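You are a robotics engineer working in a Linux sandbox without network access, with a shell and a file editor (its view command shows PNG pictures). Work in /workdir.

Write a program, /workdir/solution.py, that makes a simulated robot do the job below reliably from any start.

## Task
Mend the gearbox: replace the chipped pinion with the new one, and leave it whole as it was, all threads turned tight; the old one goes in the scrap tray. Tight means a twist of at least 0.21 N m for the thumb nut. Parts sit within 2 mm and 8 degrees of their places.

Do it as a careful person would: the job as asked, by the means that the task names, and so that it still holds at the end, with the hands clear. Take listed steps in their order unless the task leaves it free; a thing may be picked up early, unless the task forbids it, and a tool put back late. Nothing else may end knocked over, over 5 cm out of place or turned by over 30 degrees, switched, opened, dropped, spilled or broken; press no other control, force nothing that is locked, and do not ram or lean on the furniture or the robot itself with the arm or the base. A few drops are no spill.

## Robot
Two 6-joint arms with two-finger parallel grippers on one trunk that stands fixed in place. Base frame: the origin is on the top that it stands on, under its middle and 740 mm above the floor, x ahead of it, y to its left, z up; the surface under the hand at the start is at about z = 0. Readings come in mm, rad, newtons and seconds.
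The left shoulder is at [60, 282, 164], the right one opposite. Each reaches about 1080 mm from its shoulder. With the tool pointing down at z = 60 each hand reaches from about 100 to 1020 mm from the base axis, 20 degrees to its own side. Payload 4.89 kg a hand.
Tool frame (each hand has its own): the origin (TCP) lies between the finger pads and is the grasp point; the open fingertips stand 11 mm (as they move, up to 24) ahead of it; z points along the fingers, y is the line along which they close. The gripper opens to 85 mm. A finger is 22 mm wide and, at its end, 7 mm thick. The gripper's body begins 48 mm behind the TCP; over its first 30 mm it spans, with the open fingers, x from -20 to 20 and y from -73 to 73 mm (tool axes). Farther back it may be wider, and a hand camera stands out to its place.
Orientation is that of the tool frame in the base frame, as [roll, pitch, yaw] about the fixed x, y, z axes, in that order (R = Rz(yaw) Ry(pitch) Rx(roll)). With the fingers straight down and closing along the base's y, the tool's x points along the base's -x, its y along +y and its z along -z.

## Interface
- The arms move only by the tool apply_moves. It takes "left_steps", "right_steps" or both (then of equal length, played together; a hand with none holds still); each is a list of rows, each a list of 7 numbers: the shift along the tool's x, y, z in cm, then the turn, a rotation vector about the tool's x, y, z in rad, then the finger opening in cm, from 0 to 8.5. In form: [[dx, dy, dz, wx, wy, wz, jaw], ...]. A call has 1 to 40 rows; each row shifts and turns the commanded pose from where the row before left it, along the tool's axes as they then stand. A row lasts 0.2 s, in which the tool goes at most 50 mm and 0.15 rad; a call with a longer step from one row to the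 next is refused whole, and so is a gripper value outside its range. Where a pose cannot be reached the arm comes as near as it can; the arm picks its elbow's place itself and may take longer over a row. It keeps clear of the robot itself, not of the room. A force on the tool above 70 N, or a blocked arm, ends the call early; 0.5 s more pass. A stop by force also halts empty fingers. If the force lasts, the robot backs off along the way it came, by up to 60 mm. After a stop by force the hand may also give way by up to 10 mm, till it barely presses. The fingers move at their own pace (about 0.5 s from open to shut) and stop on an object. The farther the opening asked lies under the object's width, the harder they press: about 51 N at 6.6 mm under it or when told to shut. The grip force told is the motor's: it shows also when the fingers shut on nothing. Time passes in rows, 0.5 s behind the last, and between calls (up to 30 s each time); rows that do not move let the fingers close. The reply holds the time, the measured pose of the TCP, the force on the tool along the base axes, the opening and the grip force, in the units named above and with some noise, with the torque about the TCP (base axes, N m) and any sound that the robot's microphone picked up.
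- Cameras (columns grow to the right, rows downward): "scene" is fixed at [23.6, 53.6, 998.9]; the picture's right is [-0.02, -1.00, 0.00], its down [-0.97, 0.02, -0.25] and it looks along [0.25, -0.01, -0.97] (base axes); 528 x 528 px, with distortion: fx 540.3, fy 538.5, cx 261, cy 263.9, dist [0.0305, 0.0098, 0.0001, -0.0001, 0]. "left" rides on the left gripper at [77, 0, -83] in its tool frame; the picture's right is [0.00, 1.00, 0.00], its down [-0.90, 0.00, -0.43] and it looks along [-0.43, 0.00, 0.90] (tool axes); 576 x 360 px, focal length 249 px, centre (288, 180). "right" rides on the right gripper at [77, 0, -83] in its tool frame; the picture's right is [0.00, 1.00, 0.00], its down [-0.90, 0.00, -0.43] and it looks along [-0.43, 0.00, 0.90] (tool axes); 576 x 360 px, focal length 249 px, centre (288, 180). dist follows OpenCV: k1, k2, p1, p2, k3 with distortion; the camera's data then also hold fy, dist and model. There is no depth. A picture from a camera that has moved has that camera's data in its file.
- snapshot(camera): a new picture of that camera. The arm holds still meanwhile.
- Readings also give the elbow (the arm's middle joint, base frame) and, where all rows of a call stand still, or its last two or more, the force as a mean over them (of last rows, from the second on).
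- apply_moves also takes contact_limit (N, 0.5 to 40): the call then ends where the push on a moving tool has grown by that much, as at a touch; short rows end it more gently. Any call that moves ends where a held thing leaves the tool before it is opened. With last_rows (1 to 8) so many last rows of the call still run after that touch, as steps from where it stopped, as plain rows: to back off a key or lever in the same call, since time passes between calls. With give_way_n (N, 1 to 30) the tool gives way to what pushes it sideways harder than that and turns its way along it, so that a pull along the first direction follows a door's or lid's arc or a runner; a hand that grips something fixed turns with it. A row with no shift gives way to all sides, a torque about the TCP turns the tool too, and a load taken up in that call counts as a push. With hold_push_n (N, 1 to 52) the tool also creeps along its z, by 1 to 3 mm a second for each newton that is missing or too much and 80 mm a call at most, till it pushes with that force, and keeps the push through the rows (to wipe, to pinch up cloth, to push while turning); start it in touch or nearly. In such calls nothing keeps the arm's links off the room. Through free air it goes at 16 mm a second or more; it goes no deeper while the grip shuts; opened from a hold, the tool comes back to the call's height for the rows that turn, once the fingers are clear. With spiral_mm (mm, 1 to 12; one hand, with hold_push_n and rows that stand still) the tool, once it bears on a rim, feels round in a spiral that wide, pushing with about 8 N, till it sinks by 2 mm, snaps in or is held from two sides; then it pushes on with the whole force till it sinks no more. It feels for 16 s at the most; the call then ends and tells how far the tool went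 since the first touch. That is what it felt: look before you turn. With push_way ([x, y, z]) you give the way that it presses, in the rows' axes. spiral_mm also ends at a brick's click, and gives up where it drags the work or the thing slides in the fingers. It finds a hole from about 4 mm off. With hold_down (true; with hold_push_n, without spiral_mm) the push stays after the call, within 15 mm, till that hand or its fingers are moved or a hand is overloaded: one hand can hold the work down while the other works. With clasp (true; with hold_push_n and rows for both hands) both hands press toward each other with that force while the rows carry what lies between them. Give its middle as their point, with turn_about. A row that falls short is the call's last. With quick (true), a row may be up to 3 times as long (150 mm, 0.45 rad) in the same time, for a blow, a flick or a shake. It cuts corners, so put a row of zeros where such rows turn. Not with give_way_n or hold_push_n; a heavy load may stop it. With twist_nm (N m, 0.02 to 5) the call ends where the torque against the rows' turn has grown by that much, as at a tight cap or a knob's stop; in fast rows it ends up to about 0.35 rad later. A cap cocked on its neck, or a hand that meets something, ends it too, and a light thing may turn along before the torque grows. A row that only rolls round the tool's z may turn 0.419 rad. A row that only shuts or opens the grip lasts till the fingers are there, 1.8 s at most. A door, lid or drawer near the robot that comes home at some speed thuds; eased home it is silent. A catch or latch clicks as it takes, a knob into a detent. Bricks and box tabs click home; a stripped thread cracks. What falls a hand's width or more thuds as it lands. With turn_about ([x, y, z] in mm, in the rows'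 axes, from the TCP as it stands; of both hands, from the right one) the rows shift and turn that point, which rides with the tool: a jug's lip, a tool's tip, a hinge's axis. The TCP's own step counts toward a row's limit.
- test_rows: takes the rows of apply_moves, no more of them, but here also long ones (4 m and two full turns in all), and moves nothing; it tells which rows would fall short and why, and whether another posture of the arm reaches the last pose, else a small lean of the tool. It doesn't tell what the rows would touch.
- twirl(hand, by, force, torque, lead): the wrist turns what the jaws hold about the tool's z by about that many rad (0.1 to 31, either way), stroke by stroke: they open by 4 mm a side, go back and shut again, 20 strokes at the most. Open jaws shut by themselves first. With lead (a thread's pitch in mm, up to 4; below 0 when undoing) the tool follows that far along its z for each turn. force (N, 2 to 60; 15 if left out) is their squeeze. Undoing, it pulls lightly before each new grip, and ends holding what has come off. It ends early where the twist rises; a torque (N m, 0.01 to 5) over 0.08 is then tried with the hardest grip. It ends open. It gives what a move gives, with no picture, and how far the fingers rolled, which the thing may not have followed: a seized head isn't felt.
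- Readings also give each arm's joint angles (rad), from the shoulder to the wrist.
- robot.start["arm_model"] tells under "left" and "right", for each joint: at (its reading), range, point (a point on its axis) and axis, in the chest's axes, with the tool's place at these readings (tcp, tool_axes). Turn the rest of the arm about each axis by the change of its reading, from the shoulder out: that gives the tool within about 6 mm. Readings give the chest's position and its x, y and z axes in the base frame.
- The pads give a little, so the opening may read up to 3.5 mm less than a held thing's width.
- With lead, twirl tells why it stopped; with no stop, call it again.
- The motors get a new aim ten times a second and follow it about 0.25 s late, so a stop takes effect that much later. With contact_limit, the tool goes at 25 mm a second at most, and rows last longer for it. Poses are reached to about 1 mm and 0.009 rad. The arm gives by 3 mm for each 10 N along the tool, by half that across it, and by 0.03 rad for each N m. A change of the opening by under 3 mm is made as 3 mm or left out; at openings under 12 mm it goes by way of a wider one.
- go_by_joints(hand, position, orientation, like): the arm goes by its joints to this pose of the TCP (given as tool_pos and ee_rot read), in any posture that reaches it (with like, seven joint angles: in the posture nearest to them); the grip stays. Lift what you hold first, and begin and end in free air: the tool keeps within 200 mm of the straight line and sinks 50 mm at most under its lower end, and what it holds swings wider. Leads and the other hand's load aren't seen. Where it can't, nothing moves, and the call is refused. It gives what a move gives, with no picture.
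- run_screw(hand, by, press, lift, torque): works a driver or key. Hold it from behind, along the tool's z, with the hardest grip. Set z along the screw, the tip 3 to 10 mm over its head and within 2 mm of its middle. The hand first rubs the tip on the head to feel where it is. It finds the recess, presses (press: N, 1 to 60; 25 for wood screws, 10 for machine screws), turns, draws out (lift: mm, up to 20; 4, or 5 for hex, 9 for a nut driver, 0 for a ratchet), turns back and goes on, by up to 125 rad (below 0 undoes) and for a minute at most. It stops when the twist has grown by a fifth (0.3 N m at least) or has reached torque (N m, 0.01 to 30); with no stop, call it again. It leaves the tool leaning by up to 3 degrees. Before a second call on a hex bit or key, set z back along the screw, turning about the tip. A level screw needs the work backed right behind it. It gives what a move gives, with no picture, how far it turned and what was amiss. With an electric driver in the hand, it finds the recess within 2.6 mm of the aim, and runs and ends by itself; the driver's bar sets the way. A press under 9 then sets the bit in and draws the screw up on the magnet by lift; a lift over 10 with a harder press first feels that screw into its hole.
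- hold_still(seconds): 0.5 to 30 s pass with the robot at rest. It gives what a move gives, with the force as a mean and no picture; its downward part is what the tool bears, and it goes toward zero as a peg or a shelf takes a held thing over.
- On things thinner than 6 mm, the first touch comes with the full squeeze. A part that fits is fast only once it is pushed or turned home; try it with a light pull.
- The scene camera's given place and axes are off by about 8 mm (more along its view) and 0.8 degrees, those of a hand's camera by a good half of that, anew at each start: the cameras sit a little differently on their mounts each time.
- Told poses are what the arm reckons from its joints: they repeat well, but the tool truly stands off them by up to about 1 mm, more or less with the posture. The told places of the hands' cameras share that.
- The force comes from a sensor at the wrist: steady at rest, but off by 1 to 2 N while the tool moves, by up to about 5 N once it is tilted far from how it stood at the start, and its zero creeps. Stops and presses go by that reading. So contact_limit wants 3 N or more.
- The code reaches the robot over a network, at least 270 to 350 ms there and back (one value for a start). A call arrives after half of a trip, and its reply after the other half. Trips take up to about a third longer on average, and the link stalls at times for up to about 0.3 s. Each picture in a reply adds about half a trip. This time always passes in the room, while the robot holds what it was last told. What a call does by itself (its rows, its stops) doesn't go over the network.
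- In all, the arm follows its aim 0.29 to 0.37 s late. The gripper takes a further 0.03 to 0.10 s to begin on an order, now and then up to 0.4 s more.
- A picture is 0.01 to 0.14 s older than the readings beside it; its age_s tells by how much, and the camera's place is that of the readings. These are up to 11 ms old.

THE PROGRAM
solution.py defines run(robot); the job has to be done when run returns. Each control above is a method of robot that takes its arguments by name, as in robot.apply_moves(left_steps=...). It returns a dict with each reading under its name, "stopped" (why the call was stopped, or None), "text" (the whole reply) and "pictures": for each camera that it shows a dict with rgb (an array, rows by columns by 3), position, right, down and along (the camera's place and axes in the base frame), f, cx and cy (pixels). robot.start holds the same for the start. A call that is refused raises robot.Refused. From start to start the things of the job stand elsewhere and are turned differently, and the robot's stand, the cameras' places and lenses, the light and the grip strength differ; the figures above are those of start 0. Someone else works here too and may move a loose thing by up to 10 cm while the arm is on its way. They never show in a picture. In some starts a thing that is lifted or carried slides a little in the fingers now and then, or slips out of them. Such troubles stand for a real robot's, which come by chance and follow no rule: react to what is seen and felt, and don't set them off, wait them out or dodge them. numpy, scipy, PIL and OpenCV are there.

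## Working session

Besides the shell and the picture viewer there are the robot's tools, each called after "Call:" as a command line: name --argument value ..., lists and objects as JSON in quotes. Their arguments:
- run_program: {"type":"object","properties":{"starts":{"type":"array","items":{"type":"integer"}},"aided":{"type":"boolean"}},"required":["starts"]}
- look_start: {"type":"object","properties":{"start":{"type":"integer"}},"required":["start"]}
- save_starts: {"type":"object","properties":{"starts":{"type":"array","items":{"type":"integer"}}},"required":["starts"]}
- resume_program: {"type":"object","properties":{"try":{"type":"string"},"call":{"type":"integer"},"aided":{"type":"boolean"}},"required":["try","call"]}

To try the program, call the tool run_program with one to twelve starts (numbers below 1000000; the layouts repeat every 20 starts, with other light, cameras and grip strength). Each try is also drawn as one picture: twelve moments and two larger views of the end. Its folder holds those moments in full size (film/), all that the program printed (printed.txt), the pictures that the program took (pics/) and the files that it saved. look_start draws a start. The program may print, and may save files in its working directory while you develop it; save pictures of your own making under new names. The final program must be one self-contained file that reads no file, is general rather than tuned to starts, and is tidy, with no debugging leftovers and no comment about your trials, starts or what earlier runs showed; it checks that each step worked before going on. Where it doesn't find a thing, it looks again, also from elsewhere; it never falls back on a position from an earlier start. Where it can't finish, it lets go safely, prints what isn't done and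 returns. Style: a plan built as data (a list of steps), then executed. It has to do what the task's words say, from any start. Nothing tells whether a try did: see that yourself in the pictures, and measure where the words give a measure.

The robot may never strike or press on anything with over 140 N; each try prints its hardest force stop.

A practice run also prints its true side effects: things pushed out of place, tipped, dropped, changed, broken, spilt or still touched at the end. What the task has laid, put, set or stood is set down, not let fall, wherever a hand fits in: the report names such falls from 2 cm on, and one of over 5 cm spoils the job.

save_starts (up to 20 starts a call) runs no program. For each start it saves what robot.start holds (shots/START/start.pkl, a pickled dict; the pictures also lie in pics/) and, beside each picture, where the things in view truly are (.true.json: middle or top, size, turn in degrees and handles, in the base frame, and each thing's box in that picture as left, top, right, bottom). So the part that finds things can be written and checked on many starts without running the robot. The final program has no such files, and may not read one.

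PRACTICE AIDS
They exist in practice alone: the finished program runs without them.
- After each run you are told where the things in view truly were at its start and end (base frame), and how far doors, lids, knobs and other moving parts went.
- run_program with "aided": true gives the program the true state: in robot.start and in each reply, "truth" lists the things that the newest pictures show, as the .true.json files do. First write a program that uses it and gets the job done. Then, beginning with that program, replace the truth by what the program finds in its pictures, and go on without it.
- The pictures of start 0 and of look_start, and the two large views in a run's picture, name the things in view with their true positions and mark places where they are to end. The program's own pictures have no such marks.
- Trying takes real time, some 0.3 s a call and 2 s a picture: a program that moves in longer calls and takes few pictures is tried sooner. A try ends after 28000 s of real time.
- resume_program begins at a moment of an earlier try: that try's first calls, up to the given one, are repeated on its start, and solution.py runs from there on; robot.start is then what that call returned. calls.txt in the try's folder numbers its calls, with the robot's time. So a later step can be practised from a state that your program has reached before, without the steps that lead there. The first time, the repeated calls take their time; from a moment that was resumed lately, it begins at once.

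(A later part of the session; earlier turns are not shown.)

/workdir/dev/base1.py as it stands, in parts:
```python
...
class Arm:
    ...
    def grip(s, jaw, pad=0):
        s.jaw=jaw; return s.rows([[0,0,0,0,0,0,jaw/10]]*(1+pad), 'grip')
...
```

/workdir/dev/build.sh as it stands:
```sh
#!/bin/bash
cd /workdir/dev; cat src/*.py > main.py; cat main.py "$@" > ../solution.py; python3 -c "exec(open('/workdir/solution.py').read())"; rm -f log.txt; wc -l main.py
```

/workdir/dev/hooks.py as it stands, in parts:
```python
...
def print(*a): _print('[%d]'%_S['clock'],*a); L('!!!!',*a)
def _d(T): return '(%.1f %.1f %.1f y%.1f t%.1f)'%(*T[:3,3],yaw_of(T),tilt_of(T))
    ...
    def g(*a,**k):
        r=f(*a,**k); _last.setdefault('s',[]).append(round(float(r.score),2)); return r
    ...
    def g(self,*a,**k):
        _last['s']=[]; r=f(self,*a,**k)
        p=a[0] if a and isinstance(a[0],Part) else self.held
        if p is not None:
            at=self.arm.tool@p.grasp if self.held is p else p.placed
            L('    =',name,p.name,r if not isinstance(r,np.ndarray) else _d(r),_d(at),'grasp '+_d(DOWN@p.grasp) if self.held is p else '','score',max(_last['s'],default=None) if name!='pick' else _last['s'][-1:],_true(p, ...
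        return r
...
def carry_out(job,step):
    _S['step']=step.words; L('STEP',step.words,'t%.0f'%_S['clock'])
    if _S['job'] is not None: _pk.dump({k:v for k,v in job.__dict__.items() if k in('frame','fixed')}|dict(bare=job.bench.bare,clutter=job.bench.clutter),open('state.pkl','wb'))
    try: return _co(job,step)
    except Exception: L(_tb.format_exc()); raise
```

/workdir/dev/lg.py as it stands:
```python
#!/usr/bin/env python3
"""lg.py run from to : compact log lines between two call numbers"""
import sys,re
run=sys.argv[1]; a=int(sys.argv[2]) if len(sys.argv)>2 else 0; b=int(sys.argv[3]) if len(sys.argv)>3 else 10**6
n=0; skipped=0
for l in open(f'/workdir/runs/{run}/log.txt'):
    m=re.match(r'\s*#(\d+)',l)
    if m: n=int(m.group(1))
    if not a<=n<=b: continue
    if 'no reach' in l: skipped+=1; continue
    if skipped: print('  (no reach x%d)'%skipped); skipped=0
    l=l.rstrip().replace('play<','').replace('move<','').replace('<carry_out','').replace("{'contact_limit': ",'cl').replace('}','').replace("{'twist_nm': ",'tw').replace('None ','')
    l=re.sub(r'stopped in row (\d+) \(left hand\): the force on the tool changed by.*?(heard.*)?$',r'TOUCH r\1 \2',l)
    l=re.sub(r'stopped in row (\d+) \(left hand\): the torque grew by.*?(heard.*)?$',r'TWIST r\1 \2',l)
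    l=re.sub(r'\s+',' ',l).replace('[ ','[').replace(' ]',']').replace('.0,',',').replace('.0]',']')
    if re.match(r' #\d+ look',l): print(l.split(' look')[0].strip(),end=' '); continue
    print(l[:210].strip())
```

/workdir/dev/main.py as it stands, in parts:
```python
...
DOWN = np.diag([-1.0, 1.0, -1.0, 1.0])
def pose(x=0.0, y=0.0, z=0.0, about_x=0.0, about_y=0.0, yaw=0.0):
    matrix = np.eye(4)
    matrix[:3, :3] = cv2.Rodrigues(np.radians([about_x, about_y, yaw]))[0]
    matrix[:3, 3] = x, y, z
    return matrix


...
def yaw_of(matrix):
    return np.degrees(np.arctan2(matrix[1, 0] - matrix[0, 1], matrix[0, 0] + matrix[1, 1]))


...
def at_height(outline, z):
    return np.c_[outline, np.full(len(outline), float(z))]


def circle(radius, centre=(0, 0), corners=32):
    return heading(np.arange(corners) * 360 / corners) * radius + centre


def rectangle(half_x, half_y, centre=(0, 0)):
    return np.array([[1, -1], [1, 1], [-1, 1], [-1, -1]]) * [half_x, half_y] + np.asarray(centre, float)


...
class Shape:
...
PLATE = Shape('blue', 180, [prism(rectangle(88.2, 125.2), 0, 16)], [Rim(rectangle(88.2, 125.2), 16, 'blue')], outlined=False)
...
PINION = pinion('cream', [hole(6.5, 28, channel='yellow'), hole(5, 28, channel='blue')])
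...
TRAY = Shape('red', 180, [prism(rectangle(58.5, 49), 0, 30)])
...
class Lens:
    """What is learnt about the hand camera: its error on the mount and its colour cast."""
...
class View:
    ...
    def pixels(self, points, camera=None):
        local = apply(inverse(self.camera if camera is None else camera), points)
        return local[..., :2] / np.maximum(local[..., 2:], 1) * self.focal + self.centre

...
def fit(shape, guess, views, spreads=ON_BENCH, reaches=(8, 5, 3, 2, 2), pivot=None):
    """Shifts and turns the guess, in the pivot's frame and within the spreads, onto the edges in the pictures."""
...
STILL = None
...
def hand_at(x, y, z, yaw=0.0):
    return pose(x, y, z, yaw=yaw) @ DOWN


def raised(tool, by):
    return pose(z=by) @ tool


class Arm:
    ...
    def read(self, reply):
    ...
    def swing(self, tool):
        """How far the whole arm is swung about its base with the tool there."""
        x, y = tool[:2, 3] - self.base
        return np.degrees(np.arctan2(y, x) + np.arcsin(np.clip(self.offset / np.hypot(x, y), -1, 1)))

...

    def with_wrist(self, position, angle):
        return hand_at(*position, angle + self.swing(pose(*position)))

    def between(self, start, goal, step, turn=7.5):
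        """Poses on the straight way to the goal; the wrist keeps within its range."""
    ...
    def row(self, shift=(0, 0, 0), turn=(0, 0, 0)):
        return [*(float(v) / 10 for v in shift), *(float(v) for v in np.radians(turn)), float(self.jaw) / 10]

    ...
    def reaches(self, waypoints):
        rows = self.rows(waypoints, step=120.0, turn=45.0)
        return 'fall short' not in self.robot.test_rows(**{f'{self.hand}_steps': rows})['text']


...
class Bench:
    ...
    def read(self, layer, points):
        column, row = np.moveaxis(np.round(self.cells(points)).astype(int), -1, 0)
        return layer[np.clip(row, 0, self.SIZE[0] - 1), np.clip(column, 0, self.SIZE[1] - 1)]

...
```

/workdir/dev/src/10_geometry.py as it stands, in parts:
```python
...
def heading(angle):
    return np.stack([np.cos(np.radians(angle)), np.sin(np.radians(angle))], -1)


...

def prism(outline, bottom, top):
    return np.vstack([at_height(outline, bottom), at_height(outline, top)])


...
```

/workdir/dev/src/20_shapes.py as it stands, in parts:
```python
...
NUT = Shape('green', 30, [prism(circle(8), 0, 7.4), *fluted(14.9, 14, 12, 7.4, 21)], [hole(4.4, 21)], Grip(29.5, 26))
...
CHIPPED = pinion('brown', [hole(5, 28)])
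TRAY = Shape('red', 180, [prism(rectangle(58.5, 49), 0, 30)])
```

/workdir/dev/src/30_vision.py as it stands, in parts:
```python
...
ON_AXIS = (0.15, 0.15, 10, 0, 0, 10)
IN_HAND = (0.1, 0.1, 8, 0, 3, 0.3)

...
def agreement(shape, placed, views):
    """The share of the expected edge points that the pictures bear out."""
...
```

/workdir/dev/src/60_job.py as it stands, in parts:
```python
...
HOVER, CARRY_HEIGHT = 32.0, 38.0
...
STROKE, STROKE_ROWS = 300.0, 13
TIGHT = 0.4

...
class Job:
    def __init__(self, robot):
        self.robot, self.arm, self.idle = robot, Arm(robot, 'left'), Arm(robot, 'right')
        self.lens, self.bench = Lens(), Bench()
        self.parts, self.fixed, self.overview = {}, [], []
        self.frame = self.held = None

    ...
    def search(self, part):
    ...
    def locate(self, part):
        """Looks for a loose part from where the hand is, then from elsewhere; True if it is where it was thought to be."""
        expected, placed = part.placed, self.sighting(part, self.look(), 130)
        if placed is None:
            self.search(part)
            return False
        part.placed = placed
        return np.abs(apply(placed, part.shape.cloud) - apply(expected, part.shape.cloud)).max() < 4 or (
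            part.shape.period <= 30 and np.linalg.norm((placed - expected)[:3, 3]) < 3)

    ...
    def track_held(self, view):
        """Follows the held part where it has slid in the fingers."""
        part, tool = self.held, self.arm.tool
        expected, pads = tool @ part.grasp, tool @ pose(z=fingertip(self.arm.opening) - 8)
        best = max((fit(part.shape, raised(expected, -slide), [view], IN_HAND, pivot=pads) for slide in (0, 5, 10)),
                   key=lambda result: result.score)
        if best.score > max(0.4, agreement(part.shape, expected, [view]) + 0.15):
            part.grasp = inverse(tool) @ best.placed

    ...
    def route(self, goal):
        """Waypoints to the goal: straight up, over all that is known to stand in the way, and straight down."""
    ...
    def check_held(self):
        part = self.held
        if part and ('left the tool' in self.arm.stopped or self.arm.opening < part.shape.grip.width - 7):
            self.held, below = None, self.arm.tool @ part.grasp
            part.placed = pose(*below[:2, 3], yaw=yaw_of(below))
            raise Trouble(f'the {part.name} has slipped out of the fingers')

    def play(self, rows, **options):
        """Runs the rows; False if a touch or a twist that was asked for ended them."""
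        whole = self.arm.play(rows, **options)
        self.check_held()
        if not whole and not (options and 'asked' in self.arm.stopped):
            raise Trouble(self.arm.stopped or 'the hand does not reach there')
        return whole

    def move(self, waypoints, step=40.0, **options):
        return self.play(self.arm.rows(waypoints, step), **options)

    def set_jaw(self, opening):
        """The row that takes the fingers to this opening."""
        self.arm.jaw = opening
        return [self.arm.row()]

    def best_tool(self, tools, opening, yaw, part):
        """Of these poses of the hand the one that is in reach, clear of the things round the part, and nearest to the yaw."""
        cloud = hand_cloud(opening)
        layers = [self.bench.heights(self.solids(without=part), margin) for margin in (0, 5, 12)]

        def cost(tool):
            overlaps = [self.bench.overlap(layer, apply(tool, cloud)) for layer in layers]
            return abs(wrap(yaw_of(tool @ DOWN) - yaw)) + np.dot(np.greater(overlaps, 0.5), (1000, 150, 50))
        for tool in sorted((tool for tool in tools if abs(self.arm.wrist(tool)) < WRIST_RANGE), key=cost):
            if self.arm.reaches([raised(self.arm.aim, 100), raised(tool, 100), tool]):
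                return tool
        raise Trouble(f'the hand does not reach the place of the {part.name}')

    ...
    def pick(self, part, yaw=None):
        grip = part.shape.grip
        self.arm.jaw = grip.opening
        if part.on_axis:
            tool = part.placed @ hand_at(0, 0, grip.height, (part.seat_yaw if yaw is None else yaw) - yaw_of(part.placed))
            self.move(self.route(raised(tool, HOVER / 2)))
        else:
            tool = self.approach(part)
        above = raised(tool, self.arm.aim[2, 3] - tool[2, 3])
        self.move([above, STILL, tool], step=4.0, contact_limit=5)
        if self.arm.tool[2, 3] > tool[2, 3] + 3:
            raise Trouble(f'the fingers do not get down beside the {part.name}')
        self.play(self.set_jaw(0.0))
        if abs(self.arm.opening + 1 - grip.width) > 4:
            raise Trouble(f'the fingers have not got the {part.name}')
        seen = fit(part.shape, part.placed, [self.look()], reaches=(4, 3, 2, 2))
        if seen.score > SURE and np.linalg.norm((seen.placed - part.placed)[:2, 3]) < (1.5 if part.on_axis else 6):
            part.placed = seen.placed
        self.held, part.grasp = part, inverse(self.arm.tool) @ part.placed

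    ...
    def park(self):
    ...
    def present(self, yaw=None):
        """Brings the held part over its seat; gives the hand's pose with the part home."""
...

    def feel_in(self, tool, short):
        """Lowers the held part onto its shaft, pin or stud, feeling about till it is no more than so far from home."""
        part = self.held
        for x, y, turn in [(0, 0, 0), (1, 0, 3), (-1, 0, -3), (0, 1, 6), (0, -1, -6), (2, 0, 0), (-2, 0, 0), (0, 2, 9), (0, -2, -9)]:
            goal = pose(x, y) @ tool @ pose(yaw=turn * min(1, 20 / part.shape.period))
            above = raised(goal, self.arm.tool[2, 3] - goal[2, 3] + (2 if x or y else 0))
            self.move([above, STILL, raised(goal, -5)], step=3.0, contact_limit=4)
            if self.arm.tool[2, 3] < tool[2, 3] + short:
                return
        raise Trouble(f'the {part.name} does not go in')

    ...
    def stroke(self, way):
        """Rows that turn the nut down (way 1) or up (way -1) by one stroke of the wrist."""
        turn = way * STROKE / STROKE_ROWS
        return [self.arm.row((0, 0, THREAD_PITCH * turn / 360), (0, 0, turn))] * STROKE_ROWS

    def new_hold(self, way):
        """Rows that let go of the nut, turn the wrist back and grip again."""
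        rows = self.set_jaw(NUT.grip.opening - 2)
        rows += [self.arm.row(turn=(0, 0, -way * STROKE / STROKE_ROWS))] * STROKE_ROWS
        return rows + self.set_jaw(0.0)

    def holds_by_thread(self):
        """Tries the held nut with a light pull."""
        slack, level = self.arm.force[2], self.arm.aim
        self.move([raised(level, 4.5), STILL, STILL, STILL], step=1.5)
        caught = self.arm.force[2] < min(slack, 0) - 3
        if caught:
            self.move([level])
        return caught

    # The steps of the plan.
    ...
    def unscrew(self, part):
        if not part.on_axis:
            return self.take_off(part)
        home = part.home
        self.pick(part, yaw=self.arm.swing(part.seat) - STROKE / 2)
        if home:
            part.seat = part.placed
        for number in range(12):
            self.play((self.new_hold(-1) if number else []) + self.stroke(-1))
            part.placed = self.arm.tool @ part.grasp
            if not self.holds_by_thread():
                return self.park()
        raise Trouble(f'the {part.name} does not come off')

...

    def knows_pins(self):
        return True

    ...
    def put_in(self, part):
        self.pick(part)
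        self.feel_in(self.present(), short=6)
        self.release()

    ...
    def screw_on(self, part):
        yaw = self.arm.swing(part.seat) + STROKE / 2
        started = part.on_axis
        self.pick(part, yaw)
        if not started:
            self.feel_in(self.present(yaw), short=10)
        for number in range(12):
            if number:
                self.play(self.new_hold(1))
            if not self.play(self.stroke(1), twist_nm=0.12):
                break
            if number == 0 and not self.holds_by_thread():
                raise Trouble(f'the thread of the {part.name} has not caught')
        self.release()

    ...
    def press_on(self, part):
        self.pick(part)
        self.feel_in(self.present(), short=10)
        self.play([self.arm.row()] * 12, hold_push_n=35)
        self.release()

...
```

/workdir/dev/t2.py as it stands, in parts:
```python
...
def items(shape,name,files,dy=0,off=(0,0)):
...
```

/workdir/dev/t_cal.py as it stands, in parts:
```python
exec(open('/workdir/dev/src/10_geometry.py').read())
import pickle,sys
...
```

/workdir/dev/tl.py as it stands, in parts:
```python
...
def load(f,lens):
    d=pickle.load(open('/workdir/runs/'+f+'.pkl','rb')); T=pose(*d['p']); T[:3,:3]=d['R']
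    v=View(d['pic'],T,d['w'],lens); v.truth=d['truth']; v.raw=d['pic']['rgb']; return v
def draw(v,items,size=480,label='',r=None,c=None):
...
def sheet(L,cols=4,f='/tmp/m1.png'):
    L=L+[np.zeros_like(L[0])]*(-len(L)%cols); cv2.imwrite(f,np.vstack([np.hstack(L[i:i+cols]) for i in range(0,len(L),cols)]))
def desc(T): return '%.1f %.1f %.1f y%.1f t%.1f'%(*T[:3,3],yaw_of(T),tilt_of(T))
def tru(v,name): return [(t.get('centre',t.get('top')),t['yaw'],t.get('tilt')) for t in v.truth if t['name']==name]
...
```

```bash
cd /workdir/dev; ./lg.py 016_start2 120 560 | head -50;  echo; ./lg.py 016_start6 120 160
```

```text
#120 t327 pick n6 cl5 (229.6 38.0 55.8 y60.1 t0.4) F [0.3 0.2 -0.4] T0.02 w35.0 g0
#121 t328 pick<g n1 (230.6 37.9 56.1 y60.1 t0.6) F [2.5 -0.6 -0.1] T0.01 w21.7 g49
#122 = pick chipped pinion (230.2 37.8 16.0 y10.0 t0.0) grasp (-0.4 0.7 -40.1 y-50.1 t0.6) score [0.21] TRUE [231, 38] foot [16, 44] y-109.0 t0
#124 t331 lift n4 (229.9 37.8 106.2 y60.1 t0.3) F [0.5 0.2 -1.1] T-0.01 w21.7 g48
#125 t335 scrap n16 (162.1 -223.3 92.9 y-4.8 t0.9) F [0.2 0.6 -1.1] T-0.01 w21.7 g48
#126 #127 t338 look_from<search n8 (163.2 -223.1 230.1 y-4.8 t0.1) F [0.2 0.2 -1.3] T-0.03 w21.7 g48
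#128 = search tray (161.9 -219.9 0.0 y110.4 t0.0) score 0.61 TRUE [164, -222] foot [0, 30] y-69.0 t0
= locate tray False (161.9 -219.9 0.0 y110.4 t0.0) score 0.61 TRUE [164, -222] foot [0, 30] y-69.0 t0
#130 t342 scrap n7 (162.8 -219.9 92.0 y-4.3 t0.8) F [0.2 0. -0.8] T0.03 w21.7 g49
#131 #132 t345 look_from<search n8 (162.6 -220.1 229.9 y-4.3 t0.3) F [0.6 0.4 -1.1] T-0.01 w21.7 g48
#133 = search tray (161.7 -220.0 0.0 y110.3 t0.0) score 0.63 TRUE [164, -222] foot [0, 30] y-69.0 t0
= locate tray False (161.7 -220.0 0.0 y110.3 t0.0) score 0.63 TRUE [164, -222] foot [0, 30] y-69.0 t0
#135 t349 scrap n7 (161.7 -221.3 92.2 y-4.8 t0.7) F [0.5 0.1 -1.2] T0.00 w21.7 g48
#136 #137 t352 look_from<search n8 (161.5 -219.6 229.9 y-4.8 t0.1) F [0.7 0.4 -1.2] T-0.01 w21.7 g49
#138 = search tray (161.9 -220.0 0.0 y110.5 t0.0) score 0.6 TRUE [164, -222] foot [0, 30] y-69.0 t0
= locate tray False (161.9 -220.0 0.0 y110.5 t0.0) score 0.6 TRUE [164, -222] foot [0, 30] y-69.0 t0
#140 t356 scrap n7 (162.8 -220.3 92.1 y-4.3 t0.8) F [0.1 0.2 -1.1] T0.00 w21.7 g48
#141 #142 t359 look_from<search n8 (160.4 -220.0 230.2 y-4.3 t0.1) F [0.4 0.5 -1.2] T0.01 w21.7 g49
#143 = search tray (161.8 -220.0 0.0 y110.3 t0.0) score 0.6 TRUE [164, -222] foot [0, 30] y-69.0 t0
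= locate tray False (161.8 -220.0 0.0 y110.3 t0.0) score 0.6 TRUE [164, -222] foot [0, 30] y-69.0 t0
!!!! Could not put the chipped pinion in the scrap tray: the tray is not where it was seen.
  (no reach x113)
!!!! Could not clear the hand: there is no room for the chipped pinion.
  (no reach x22)
!!!! Could not put the chipped pinion in the scrap tray: the hand does not reach the place of the chipped pinion.
  (no reach x113)
!!!! Could not clear the hand: there is no room for the chipped pinion.
  (no reach x22)
!!!! Could not put the chipped pinion in the scrap tray: the hand does not reach the place of the chipped pinion.
  (no reach x113)
!!!! Could not clear the hand: there is no room for the chipped pinion.
!!!! Not done: put the chipped pinion in the scrap tray; put the new pinion in; put the spider back; put the bridge back; screw the left nut on; turn the left nut tight; screw the right nut on; turn the right n

#120 t337 pick n6 cl5 (280.1 87.4 54.8 y59.7 t0.3) F [0.1 0.1 0.5] T-0.01 w34.7 g0
#121 t338 pick<g n1 (280.4 87.2 55.0 y59.7 t0.4) F [0.4 -0. 0.4] T-0.01 w21.6 g40
#122 = pick chipped pinion (280.4 87.3 16.0 y10.0 t0.0) grasp (0.3 0.2 -39.0 y-49.8 t0.4) score [0.16] TRUE [281, 88] foot [16, 44] y-109.0 t0
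#124 t341 lift n4 (280.7 87.2 106.1 y59.7 t0.3) F [0. 0.2 -0.7] T-0.01 w21.6 g41
#125 t346 scrap n19 (322.2 -125.6 90.5 y-2.1 t0.2) F [-0.4 0.2 -0.1] T-0.01 w21.6 g41
#126 #127 t350 look_from<search n8 (322.3 -125.8 230.3 y-2.0 t0.2) F [-0.2 -0.2 -0.4] T0.00 w21.6 g41
#128 = search tray (322.2 -126.6 0.0 y83.4 t0.0) score 0.72 TRUE [323, -125] foot [0, 30] y-97.0 t0
= locate tray False (322.2 -126.6 0.0 y83.4 t0.0) score 0.72 TRUE [323, -125] foot [0, 30] y-97.0 t0
#130 t353 scrap n7 (323.3 -126.5 91.0 y-2.0 t0.2) F [0.2 0.4 -0.4] T0.01 w21.6 g41
#131 #132 t357 look_from<search n8 (321.4 -126.6 229.8 y-2.0 t0.3) F [0.1 -0.1 -0.7] T-0.01 w21.6 g41
#133 = search tray (322.3 -126.4 0.0 y83.5 t0.0) score 0.69 TRUE [323, -125] foot [0, 30] y-97.0 t0
= locate tray False (322.3 -126.4 0.0 y83.5 t0.0) score 0.69 TRUE [323, -125] foot [0, 30] y-97.0 t0
#135 t360 scrap n7 (322.4 -127.0 90.9 y-1.5 t0.4) F [-0.1 0.3 -0.1] T-0.01 w21.6 g40
#136 #137 t364 look_from<search n8 (321.9 -125.9 229.8 y-1.5 t0.4) F [0. -0.2 -0.3] T0.00 w21.6 g40
#138 = search tray (322.4 -126.0 0.0 y83.4 t0.0) score 0.69 TRUE [323, -125] foot [0, 30] y-97.0 t0
= locate tray False (322.4 -126.0 0.0 y83.4 t0.0) score 0.69 TRUE [323, -125] foot [0, 30] y-97.0 t0
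#140 t367 scrap n7 (323.3 -126.1 91.1 y-2.0 t0.3) F [-0.1 0. 0.2] T-0.01 w21.6 g41
#141 #142 t371 look_from<search n8 (323.2 -126.1 230.5 y-2.0 t0.3) F [-0.1 0.4 -0.4] T-0.03 w21.6 g41
#143 = search tray (322.4 -126.0 0.0 y83.6 t0.0) score 0.74 TRUE [323, -125] foot [0, 30] y-97.0 t0
= locate tray False (322.4 -126.0 0.0 y83.6 t0.0) score 0.74 TRUE [323, -125] foot [0, 30] y-97.0 t0
!!!! Could not put the chipped pinion in the scrap tray: the tray is not where it was seen.
#145 t377 park n18 (129.4 74.4 76.7 y-0.5 t0.2) F [-0.2 0.2 -0.1] T0.00 w21.6 g41
#146 = track_held chipped pinion (129.7 74.4 37.1 y-49.9 t0.4) grasp (0.4 0.0 -39.6 y-49.4 t0.6) score 0.69 TRUE [130, 74] foot [38, 66] y-169.0 t0
#147 t381 set_down<park n15 cl3 (130.2 74.8 39.3 y-0.5 t0.7) F [-0.2 0. 0.6] T0.00 w21.6 g41 TOUCH r14
#148 t383 release<set_down n5 (130.1 75.3 71.5 y-0.5 t0.7) F [-0.1 0.3 -0.2] T-0.02 w34.4 g0
#150 t385 approach n2 (129.7 74.2 71.4 y-4.8 t0.1) F [-0.4 0.4 0.] T0.00 w34.4 g0
#151 = locate chipped pinion True (129.9 74.9 0.0 y-48.9 t0.0) score 0.86 TRUE [131, 75] foot [0, 28] y-169.0 t0
#152 t389 pick n10 cl5 (129.8 75.3 39.5 y-4.8 t0.3) F [-0.4 0.2 0.1] T-0.01 w34.4 g0
#153 t390 pick<g n1 (129.7 75.3 39.5 y-4.8 t0.3) F [-0.4 0.1 0.7] T-0.01 w21.3 g40
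#154 = pick chipped pinion (129.5 75.4 0.0 y-48.9 t0.0) grasp (-0.4 0.1 -39.5 y-44.1 t0.3) score [0.75] TRUE [131, 75] foot [0, 28] y-169.0 t0
#156 t396 scrap n14 (323.5 -125.9 91.4 y-7.2 t0.3) F [-0.7 0.2 0.2] T0.01 w21.3 g41
#157 #158 t399 look_from<search n8 (321.8 -126.0 229.8 y-7.2 t0.3) F [-0.2 -0.1 -0.5] T0.00 w21.3 g40
#159 = search tray (322.1 -126.3 0.0 y83.6 t0.0) score 0.72 TRUE [323, -125] foot [0, 30] y-97.0 t0
= locate tray False (322.1 -126.3 0.0 y83.6 t0.0) score 0.72 TRUE [323, -125] foot [0, 30] y-97.0 t0
```

```bash
cd /workdir/dev; cat >> tl.py <<'E'
def vw(run,n):
    d=pickle.load(open(f'/workdir/runs/{run}/v{n:03d}.pkl','rb')); L=Lens(d['mount'],d['balance']); pic=dict(d['pic']); pic['rgb']=cv2.imdecode(d['jpg'],-1)
    v=View(pic,d['tool'],d['w'],L); v.truth=d['truth']; v.raw=pic['rgb']; v.d=d; return v
def full(v,label=''):
    im=np.clip(255*(v.raw[...,::-1]/255.)**.8,0,255).astype(np.uint8).copy(); cv2.putText(im,label,(3,14),0,.45,(255,255,255),1); return im
E
cat > t7.py <<'E'
exec(open('/workdir/dev/tl.py').read())
ims=[]
for run,n in (('016_start6',126),('016_start6',128),('016_start2',126),('016_start2',128),('016_start3',126),('016_start0',126)):
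    v=vw(run,n); r=fit(TRAY,v.d['parts']['tray'][0],[v]); ims.append(draw(v,[(TRAY,r.placed)],label='%s %.2f'%(desc(r.placed),r.score)))
sheet(ims,3)
E
python3 t7.py
```

```text
(no output)
```

View /tmp/m1.png

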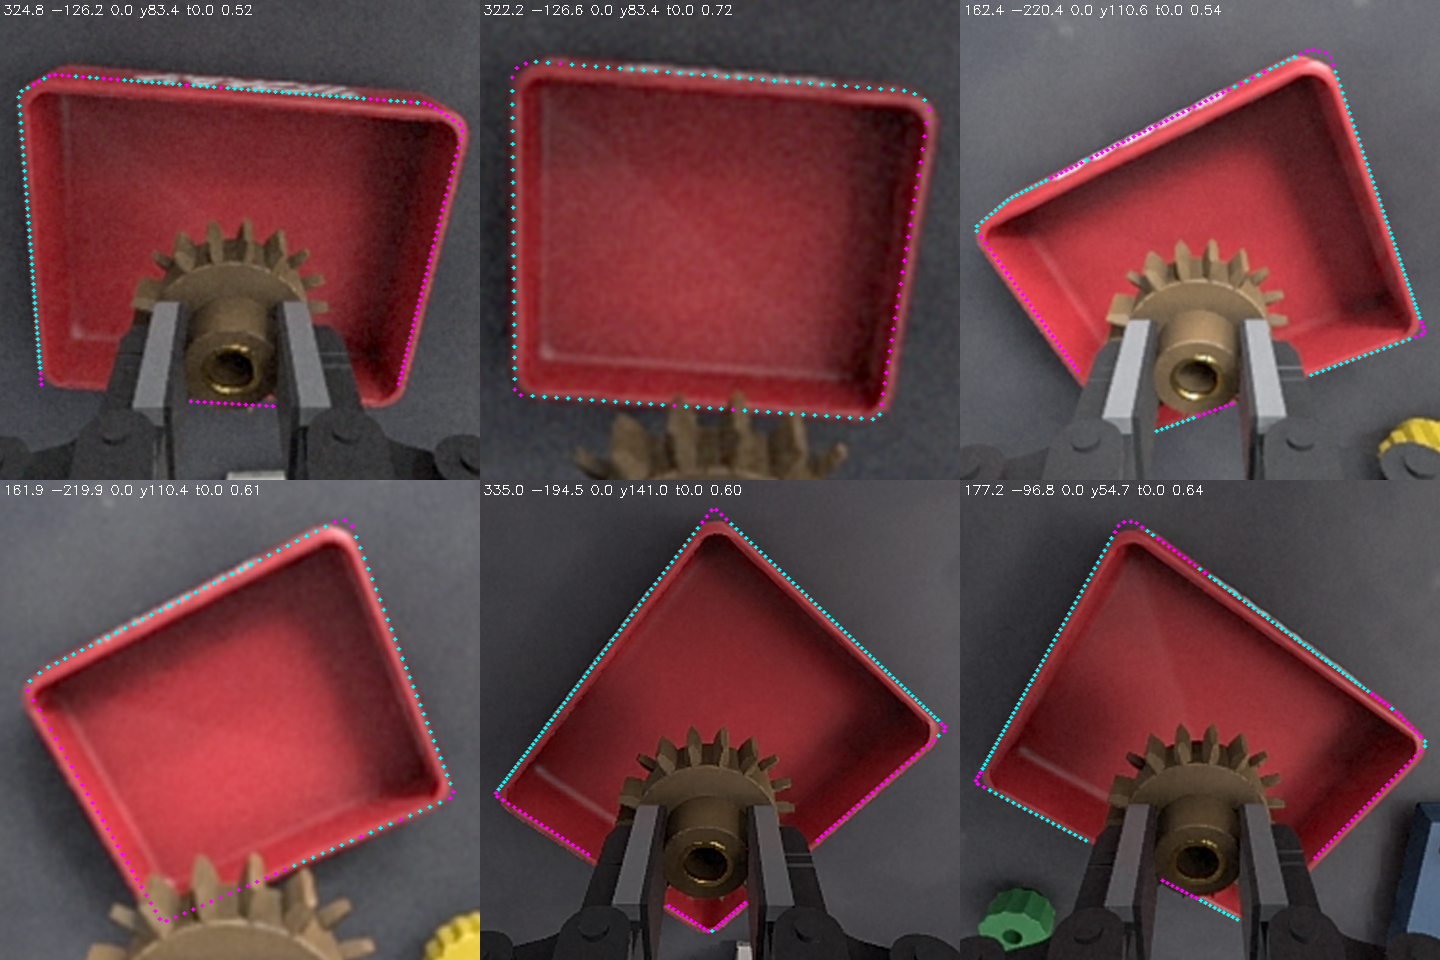

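```bash
cd /workdir/dev; cat > t7.py <<'E'
exec(open('/workdir/dev/tl.py').read())
V=[vw(run,n) for run,n in (('016_start6',126),('016_start6',128),('016_start2',126),('016_start2',128),('016_start3',126),('016_start0',126),('016_start6',7),('016_start3',7),('016_start0',7))]
for k,s in ((6,0),(7,4),(8,5)): V[k].lens=V[s].lens; V[k].d['parts']=V[s].d['parts']
def tray(a,b,r,h,t):
    o=lambda a,b: np.vstack([circle(r,c,12) for c in rectangle(a-r,b-r)])
    return Shape('red',180,[np.vstack([at_height(o(a-t,b-t),0),at_height(o(a,b),h)])])
res=[]
for a in (59.5,60,60.5,61):
  for b in (49,49.5,50):
    for t in (0,1.5):
      S=tray(a,b,7,30,t); sc=[fit(S,v.d['parts']['tray'][0],[v]).score for v in V]; res.append((np.mean(sc),a,b,t,np.array(sc)))
for r in sorted(res,key=lambda r:-r[0])[:6]: print(r)
E
python3 t7.py
```

```text
(np.float64(0.8978962212150048), 60, 50, 1.5, array([0.81, 0.97, 0.6 , 0.86, 1.  , 0.9 , 0.94, 1.  , 1.  ]))
(np.float64(0.887819642782055), 59.5, 50, 1.5, array([0.82, 0.96, 0.74, 0.8 , 0.9 , 0.91, 0.91, 1.  , 0.94]))
(np.float64(0.8651822672378692), 60, 49.5, 0, array([0.89, 0.97, 0.71, 0.88, 0.87, 0.79, 0.95, 0.87, 0.85]))
(np.float64(0.8385918544427983), 59.5, 50, 0, array([0.87, 0.83, 0.71, 0.85, 0.91, 0.58, 0.87, 0.98, 0.94]))
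(np.float64(0.8377109479656175), 59.5, 49.5, 0, array([0.89, 0.88, 0.8 , 0.78, 0.78, 0.76, 0.95, 0.95, 0.76]))
(np.float64(0.8342058788502943), 60.5, 50, 1.5, array([0.57, 0.98, 0.57, 0.87, 0.83, 0.75, 0.94, 1.  , 1.  ]))
```

```bash
cd /workdir/dev; sed -n '138,146p' ../runs/016_start0/calls.txt | cut -c1-150; cat > x1.py <<'E'

def run(robot):
    robot.start.setdefault('arm_model',{'left':dict(point=[[60,420,0]],tcp=[500,420,0],at=[0],axis=[[0,0,1]])})
    a=Arm(robot,'left'); a.jaw=0
    def P(s):
        t=[x for x in (robot.snapshot(camera='left').get('truth') or []) if x['name'] in('pinion','sun gear','ring gear') and 'centre' in x]
        _print(s,_d(a.tool@DOWN),a.force,a.opening,a.stopped[:40],[(x['name'][:3],x['foot_top_z'][0],x['yaw']) for x in t], a.text.split('\n')[0][:0])
    P('start')
    a.move([hand_at(281.5,87.5,106,69.7),STILL,hand_at(281.5,87.5,50,69.7)],step=3,contact_limit=8); P('down')
    for amp in (4,8,12):
        if a.tool[2,3]<58: break
        rows=[a.row(turn=(0,0,s*amp/4)) for s in [1]*4+[-1]*8+[1]*4]
        a.play(rows,hold_push_n=5); P('wiggle%d'%amp)
    a.play([a.row()]*5,hold_push_n=5); P('still')
E
./build.sh hooks.py x1.py
```

```text
138 343.1 s apply_moves
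139 344.4 s apply_moves
140 344.7 s snapshot
141 349.5 s apply_moves
142 349.8 s snapshot
143 352.8 s apply_moves
144 354.5 s apply_moves
145 357.9 s apply_moves
146 359.9 s apply_moves
1153 main.py
```

Call:
resume_program --try "016_start0" --call 142 --aided true

```text
start 0: the program ran to its end; ended at 372 s after 11 calls; force stops 0; side effects: planet is still touched; picture: runs/017_start0/film.png
truly, at the start (base frame, mm): ring gear middle [300.0, 120.0, 25.0], turned -90.0 degrees; sun gear middle [300.0, 120.0, 49.0], turned -90.0 degrees; pinion middle [313.0, -100.0, 14.0], turned 110.0 degrees; pinion middle [338.0, 120.0, 30.0], turned 10.0 degrees; pinion middle [281.0, 152.0, 30.0], turned 130.0 degrees; pin spider middle [309.0, 120.0, 54.0], turned -90.0 degrees; bearing bridge middle [300.0, 120.0, 71.0], turned -90.0 degrees; thumb nut middle [300.0, 215.0, 87.0], turned -90.0 degrees; thumb nut middle [300.0, 25.0, 87.0], turned -90.0 degrees; drive knob middle [300.0, 120.0, 94.0], turned -90.0 degrees; chipped pinion middle [281.0, 88.0, 30.0], turned -110.0 degrees; scrap tray top [177.0, -96.0, 4.0], turned -125.0 degrees; gearbox leaflet middle [585.0, 116.0, 133.0], turned -77.0 degrees; shim carton middle [710.0, 450.0, 22.0], turned -96.0 degrees; circlip carton middle [710.0, -210.0, 30.0], turned -86.0 degrees; seal carton middle [710.0, 565.0, 26.0], turned -91.0 degrees
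truly, at the end (base frame, mm): ring gear middle [300.0, 120.0, 25.0], turned -85.0 degrees; sun gear middle [300.0, 120.0, 49.0], turned -109.0 degrees; pinion middle [282.0, 88.0, 30.0], turned -179.0 degrees; pinion middle [337.0, 120.0, 30.0], turned 24.0 degrees; pinion middle [281.0, 152.0, 30.0], turned 145.0 degrees; pin spider middle [350.0, 345.0, 10.0], turned -90.0 degrees; bearing bridge middle [475.0, 480.0, 5.0], turned -45.0 degrees; thumb nut middle [413.0, 423.0, 11.0], turned -152.0 degrees; thumb nut middle [265.0, -178.0, 11.0], turned -177.0 degrees; drive knob middle [415.0, -75.0, 14.0], turned -90.0 degrees; chipped pinion middle [179.0, -96.0, 18.0], turned -170.0 degrees; scrap tray top [177.0, -96.0, 4.0], turned -125.0 degrees; scrap tray middle [177.0, -96.0, 15.0], turned -125.0 degrees; gearbox leaflet middle [585.0, 116.0, 133.0], turned -77.0 degrees
start (280.3 87.9 106.5 y69.7 t0.3) [ 0.2 -0.5  0.2] 21.1  [('rin', 16.0, -90.0), ('sun', 6.0, -91.0), ('pin', 67.0, 173.0), ('pin', 16.0, 10.0), ('pin', 16.0, 130.0)] 
down (281.5 87.9 69.5 y69.7 t0.2) [ 0.8 -0.6 -0.3] 20.4 stopped in row 17 (left hand): the force [('rin', 16.0, -90.0), ('sun', 6.0, -91.0), ('pin', 30.0, -179.0), ('pin', 16.0, 10.0), ('pin', 16.0, 130.0)] 
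wiggle4 (281.4 87.9 69.3 y69.8 t0.1) [-0.4  0.5  3.7] 20.4  [('rin', 16.0, -90.0), ('sun', 6.0, -91.0), ('pin', 30.0, -179.0), ('pin', 16.0, 10.0), ('pin', 16.0, 130.0)] 
wiggle8 (281.7 87.9 68.2 y69.9 t0.5) [-2.3  1.3  2.1] 20.8  [('rin', 16.0, -89.0), ('sun', 6.0, -95.0), ('pin', 29.0, 179.0), ('pin', 16.0, 11.0), ('pin', 16.0, 132.0)] 
wiggle12 (281.5 87.7 57.0 y70.0 t0.0) [ 0.1 -0.4  1.8] 20.4  [('rin', 16.0, -85.0), ('sun', 6.0, -109.0), ('pin', 18.0, -179.0), ('pin', 16.0, 24.0), ('pin', 16.0, 145.0)] 
still (281.5 87.7 55.1 y69.9 t0.1) [ 0.1 -0.1  2.4] 20.4  [('rin', 16.0, -85.0), ('sun', 6.0, -109.0), ('pin', 16.0, -179.0), ('pin', 16.0, 24.0), ('pin', 16.0, 145.0)]
```

```bash
cd /workdir/dev; cat > t7.py <<'E'
exec(open('/workdir/dev/tl.py').read())
ims=[]
v=vw('016_start3',118); c=v.pixels(np.array([300,120,60.])); ims.append(draw(v,[(PLATE,pose(300,120))],r=70,c=c))
v=vw('016_start3',162); c=v.pixels(np.array([300,120,85.])); ims.append(draw(v,[(PLATE,pose(300,120))],r=40,c=c))
v=vw('016_start3',170); c=v.pixels(np.array([300,215,95.])); ims.append(draw(v,[(PLATE,pose(300,120))],r=90,c=c))
for run,n in (('016_start0',142),('016_start0',164),('016_start3',137)):
    v=vw(run,n); g=v.tool@v.d['parts']['new pinion'][2]; pads=v.tool@pose(z=15)
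    R=[fit(PINION,g@pose(yaw=a),[v],(0.1,0.1,8,0,3,10),pivot=pads) for a in (0,5,-5,10)]; r=max(R,key=lambda r:r.score)
    print(desc(g),[(round(yaw_of(x.placed),1),round(x.score,2)) for x in R],tru(v,'pinion')[0])
    ims.append(draw(v,[(PINION,r.placed)],label='%s %.2f'%(desc(r.placed),r.score)))
sheet(ims,3)
E
python3 t7.py
```

```text
280.0 87.5 67.0 y70.2 t0.2 [(np.float64(74.4), np.float64(0.54)), (np.float64(74.5), np.float64(0.48)), (np.float64(66.3), np.float64(0.32)), (np.float64(74.7), np.float64(0.48))] ([280.0, 87.0, 81.0], 173.0, 0)
281.4 87.8 67.2 y50.1 t0.2 [(np.float64(50.6), np.float64(0.7)), (np.float64(50.7), np.float64(0.71)), (np.float64(50.5), np.float64(0.72)), (np.float64(70.4), np.float64(0.76))] ([281.0, 88.0, 81.0], 170.0, 0)
282.9 87.4 66.5 y69.7 t0.2 [(np.float64(70.6), np.float64(0.63)), (np.float64(70.6), np.float64(0.66)), (np.float64(70.6), np.float64(0.64)), (np.float64(70.6), np.float64(0.67))] ([283.0, 87.0, 81.0], 90.0, 0)
```

View /tmp/m1.png

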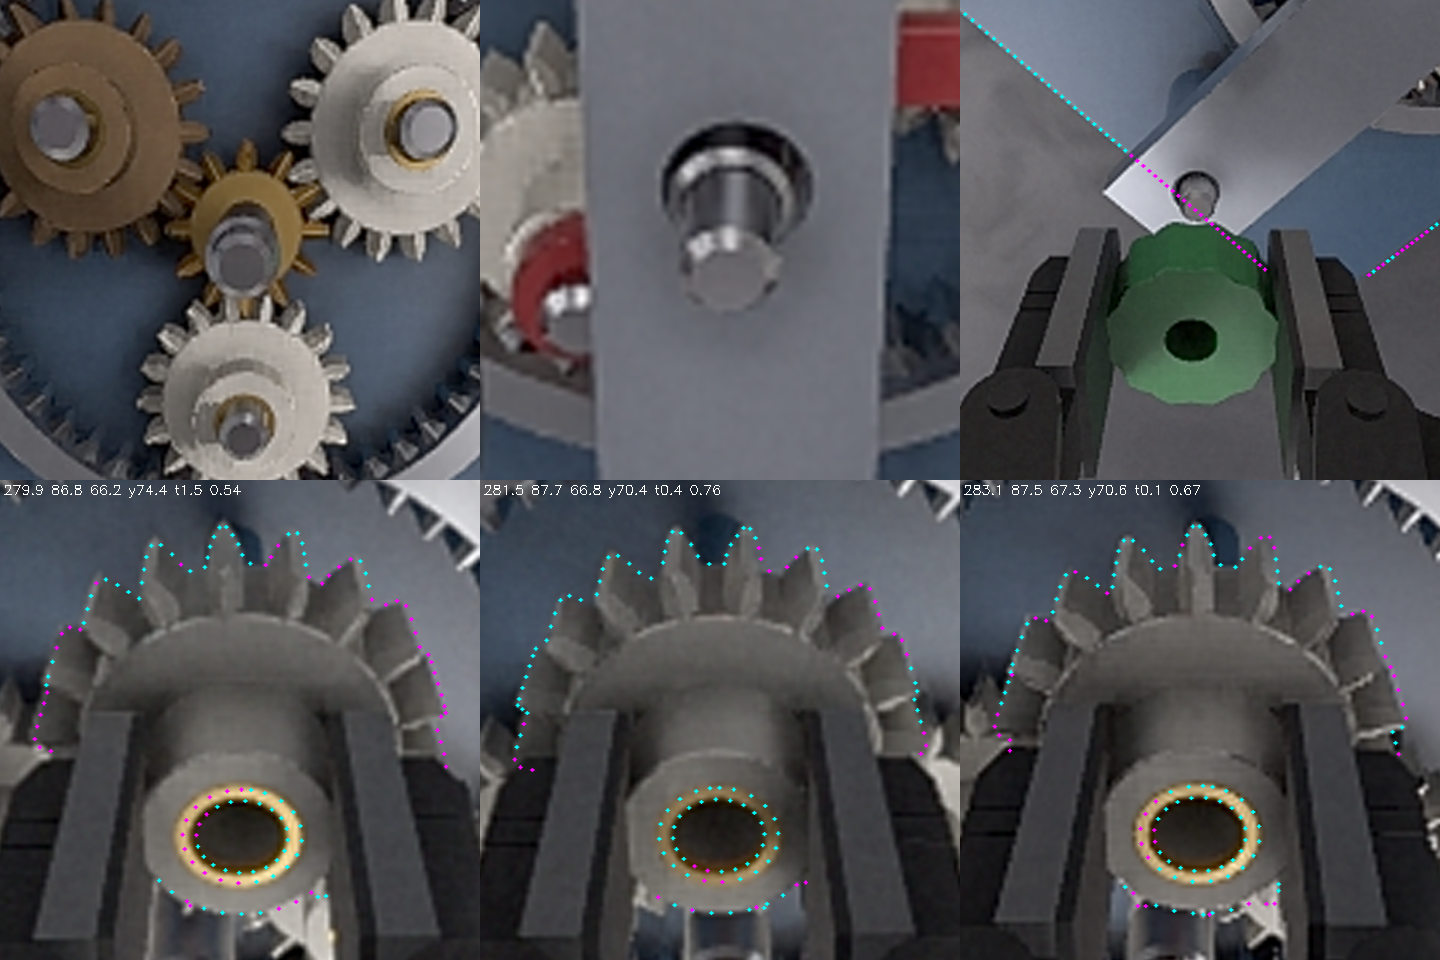

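```bash
cd /workdir/dev; python3 - <<'E'
def sub(f,a,b):
    s=open('src/'+f).read(); assert s.count(a)==1,(f,a,s.count(a)); open('src/'+f,'w').write(s.replace(a,b))
sub('10_geometry.py','''def prism(''','''def rounded(half_x, half_y, radius):
    return np.vstack([circle(radius, corner, 12) for corner in rectangle(half_x - radius, half_y - radius)])


def prism(''')
sub('20_shapes.py',"[prism(rectangle(58.5, 49), 0, 30)]","[np.vstack([at_height(rounded(59, 49, 7), 0), at_height(rounded(60, 50, 7), 30)])]")
sub('30_vision.py',"IN_HAND = (0.1, 0.1, 8, 0, 3, 0.3)","IN_HAND = (0.1, 0.1, 8, 0, 3, 10)")
sub('40_arm.py','''    def with_wrist(self, position, angle):
        return hand_at(*position, angle + self.swing(pose(*position)))

''','')
sub('40_arm.py','''        rows = self.rows(waypoints, step=120.0, turn=45.0)
''','''        rows = self.rows([point for point in waypoints if point is not STILL], step=120.0, turn=45.0)[:40]
''')
sub('60_job.py','''        if placed is None:
            self.search(part)
            return False
        part.placed = placed
''','''        if placed is None:
            self.search(part)
        else:
            part.placed = placed
        placed = part.placed
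''')
sub('60_job.py','''        best = max((fit(part.shape, raised(expected, -slide), [view], IN_HAND, pivot=pads) for slide in (0, 5, 10)),
                   key=lambda result: result.score)
''','''        guesses = [raised(expected, -slide) @ pose(yaw=turn) for slide in (0, 5, 10)
                   for turn in ((0, 7, -7) if part.shape is PINION else (0,))]
        best = max((fit(part.shape, guess, [view], IN_HAND, pivot=pads) for guess in guesses), key=lambda result: result.score)
''')
sub('60_job.py',"agreement(part.shape, expected, [view]) + 0.15","agreement(part.shape, expected, [view]) + 0.12")
sub('60_job.py',"            if self.arm.reaches([raised(self.arm.aim, 100), raised(tool, 100), tool]):","            if self.arm.reaches(self.route(tool)[::-3][::-1]):")
sub('60_job.py','''        above = raised(tool, self.arm.aim[2, 3] - tool[2, 3])
        self.move([above, STILL, tool], step=4.0, contact_limit=5)''','''        self.move([raised(tool, HOVER / 2), STILL, tool], step=4.0, contact_limit=5)''')
sub('60_job.py','''        part = self.held
        for x, y, turn in [(0, 0, 0), (1, 0, 3), (-1, 0, -3), (0, 1, 6), (0, -1, -6), (2, 0, 0), (-2, 0, 0), (0, 2, 9), (0, -2, -9)]:
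            goal = pose(x, y) @ tool @ pose(yaw=turn * min(1, 20 / part.shape.period))
            above = raised(goal, self.arm.tool[2, 3] - goal[2, 3] + (2 if x or y else 0))
            self.move([above, STILL, raised(goal, -5)], step=3.0, contact_limit=4)
            if self.arm.tool[2, 3] < tool[2, 3] + short:
                return
''','''        part = self.held
        for turn in (0, 0, 7, -7) if part.shape is PINION else (0, 0, 0):
            tool = self.present(yaw) @ pose(yaw=turn)
            above = raised(tool, self.arm.aim[2, 3] - tool[2, 3])
            self.move([above, STILL, STILL, raised(tool, -5)], step=3.0, contact_limit=6)
            for width in (0.7, 1.5):
                if self.arm.tool[2, 3] > tool[2, 3] + short:
                    self.play(self.wiggle(width), hold_push_n=7)
            if self.arm.tool[2, 3] < tool[2, 3] + short:
                return
            part.placed = self.arm.tool @ part.grasp
''')
sub('60_job.py','''    def feel_in(self, tool, short):''','''    def wiggle(self, width):
        """Rows that take the hand twice round a small circle, with a slight turn to and fro."""
        angles = np.arange(17) * 45.0
        places = np.c_[heading(angles), np.sin(np.radians(angles / 2))] * width
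        steps = np.diff(np.vstack([np.zeros(3), places, np.zeros((4, 3))]), axis=0)
        return [self.arm.row((x, y, 0), (0, 0, turn)) for x, y, turn in steps]

    def feel_in(self, short, yaw=None):''')
sub('60_job.py',"self.feel_in(self.present(), short=6)","self.feel_in(short=3)")
sub('60_job.py',"self.feel_in(self.present(yaw), short=10)","self.feel_in(short=10, yaw=yaw)")
sub('60_job.py',"self.feel_in(self.present(), short=10)","self.feel_in(short=6)")
sub('60_job.py','''    def holds_by_thread(self):
        """Tries the held nut with a light pull."""
        slack, level = self.arm.force[2], self.arm.aim
        self.move([raised(level, 4.5), STILL, STILL, STILL], step=1.5)
        caught = self.arm.force[2] < min(slack, 0) - 3
        if caught:
            self.move([level])
        return caught
''','''    def holds_by_thread(self, rows):
        """Runs the rows and then tries the held nut with a light pull, which is left on."""
        self.play(rows + [self.arm.row((0, 0, -PULL / 2))] * 2 + [self.arm.row()] * 3)
        return self.arm.force[2] < -4.5
''')
sub('60_job.py',"TIGHT = 0.4","PULL, TIGHT = 4.0, 0.4")
sub('60_job.py','''        rows = self.set_jaw(NUT.grip.opening - 2)
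''','''        rows = [self.arm.row((0, 0, slack))] * (slack > 0) + self.set_jaw(NUT.grip.opening - 2)
''')
sub('60_job.py',"def new_hold(self, way):","def new_hold(self, way, slack=0.0):")
sub('60_job.py','''            self.play((self.new_hold(-1) if number else []) + self.stroke(-1))
            part.placed = self.arm.tool @ part.grasp
            if not self.holds_by_thread():
                return self.park()
''','''            caught = self.holds_by_thread((self.new_hold(-1, PULL) if number else []) + self.stroke(-1))
            part.placed = self.arm.tool @ part.grasp
            if not caught:
                return self.park()
''')
sub('60_job.py','''                self.play(self.new_hold(1))
''','''                self.play(self.new_hold(1, PULL * (number == 1)))
''')
sub('60_job.py',"not self.holds_by_thread():\n                raise","not self.holds_by_thread([]):\n                raise")
sub('60_job.py','''        if part.on_axis:
            self.move([raised(self.arm.aim, part.entry + 11''','''        if part.seat is not None and np.linalg.norm((part.placed - part.seat)[:2, 3]) < 6:
            self.move([raised(self.arm.aim, part.entry + 11''')
sub('60_job.py',"        self.parts, self.fixed, self.overview = {}, [], []","        self.parts, self.fixed, self.overview, self.pins = {}, [], [], []")
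sub('60_job.py',"    def knows_pins(self):\n        return True","    def knows_pins(self):\n        return bool(self.pins)")
E
python3 - <<'E'
s=open('/workdir/dev/hooks.py').read()
s=s.replace("""    if _S['job'] is not None: _pk.dump({k:v for k,v in job.__dict__.items() if k in('frame','fixed')}|dict(bare=job.bench.bare,clutter=job.bench.clutter),open('state.pkl','wb'))
""","""    _pk.dump(dict(step=step.words,frame=job.frame,fixed=job.fixed,pins=job.pins,mount=job.lens.mount,balance=job.lens.balance,bare=job.bench.bare,clutter=job.bench.clutter.astype(np.float16),jaw=job.arm.jaw,
        model=job.robot.start.get('arm_model'),parts={k:{f:v for f,v in p.__dict__.items() if f!='shape'} for k,p in job.parts.items()}),open('s%03d.pkl'%_S['n'],'wb'))
""")
open('/workdir/dev/hooks.py','w').write(s)
E
./build.sh hooks.py; du -sh ../runs; df -h /workdir | tail -1
```

```text
1162 main.py
617M	../runs
/dev/vda        252G  2.1G   80G   3% /
```

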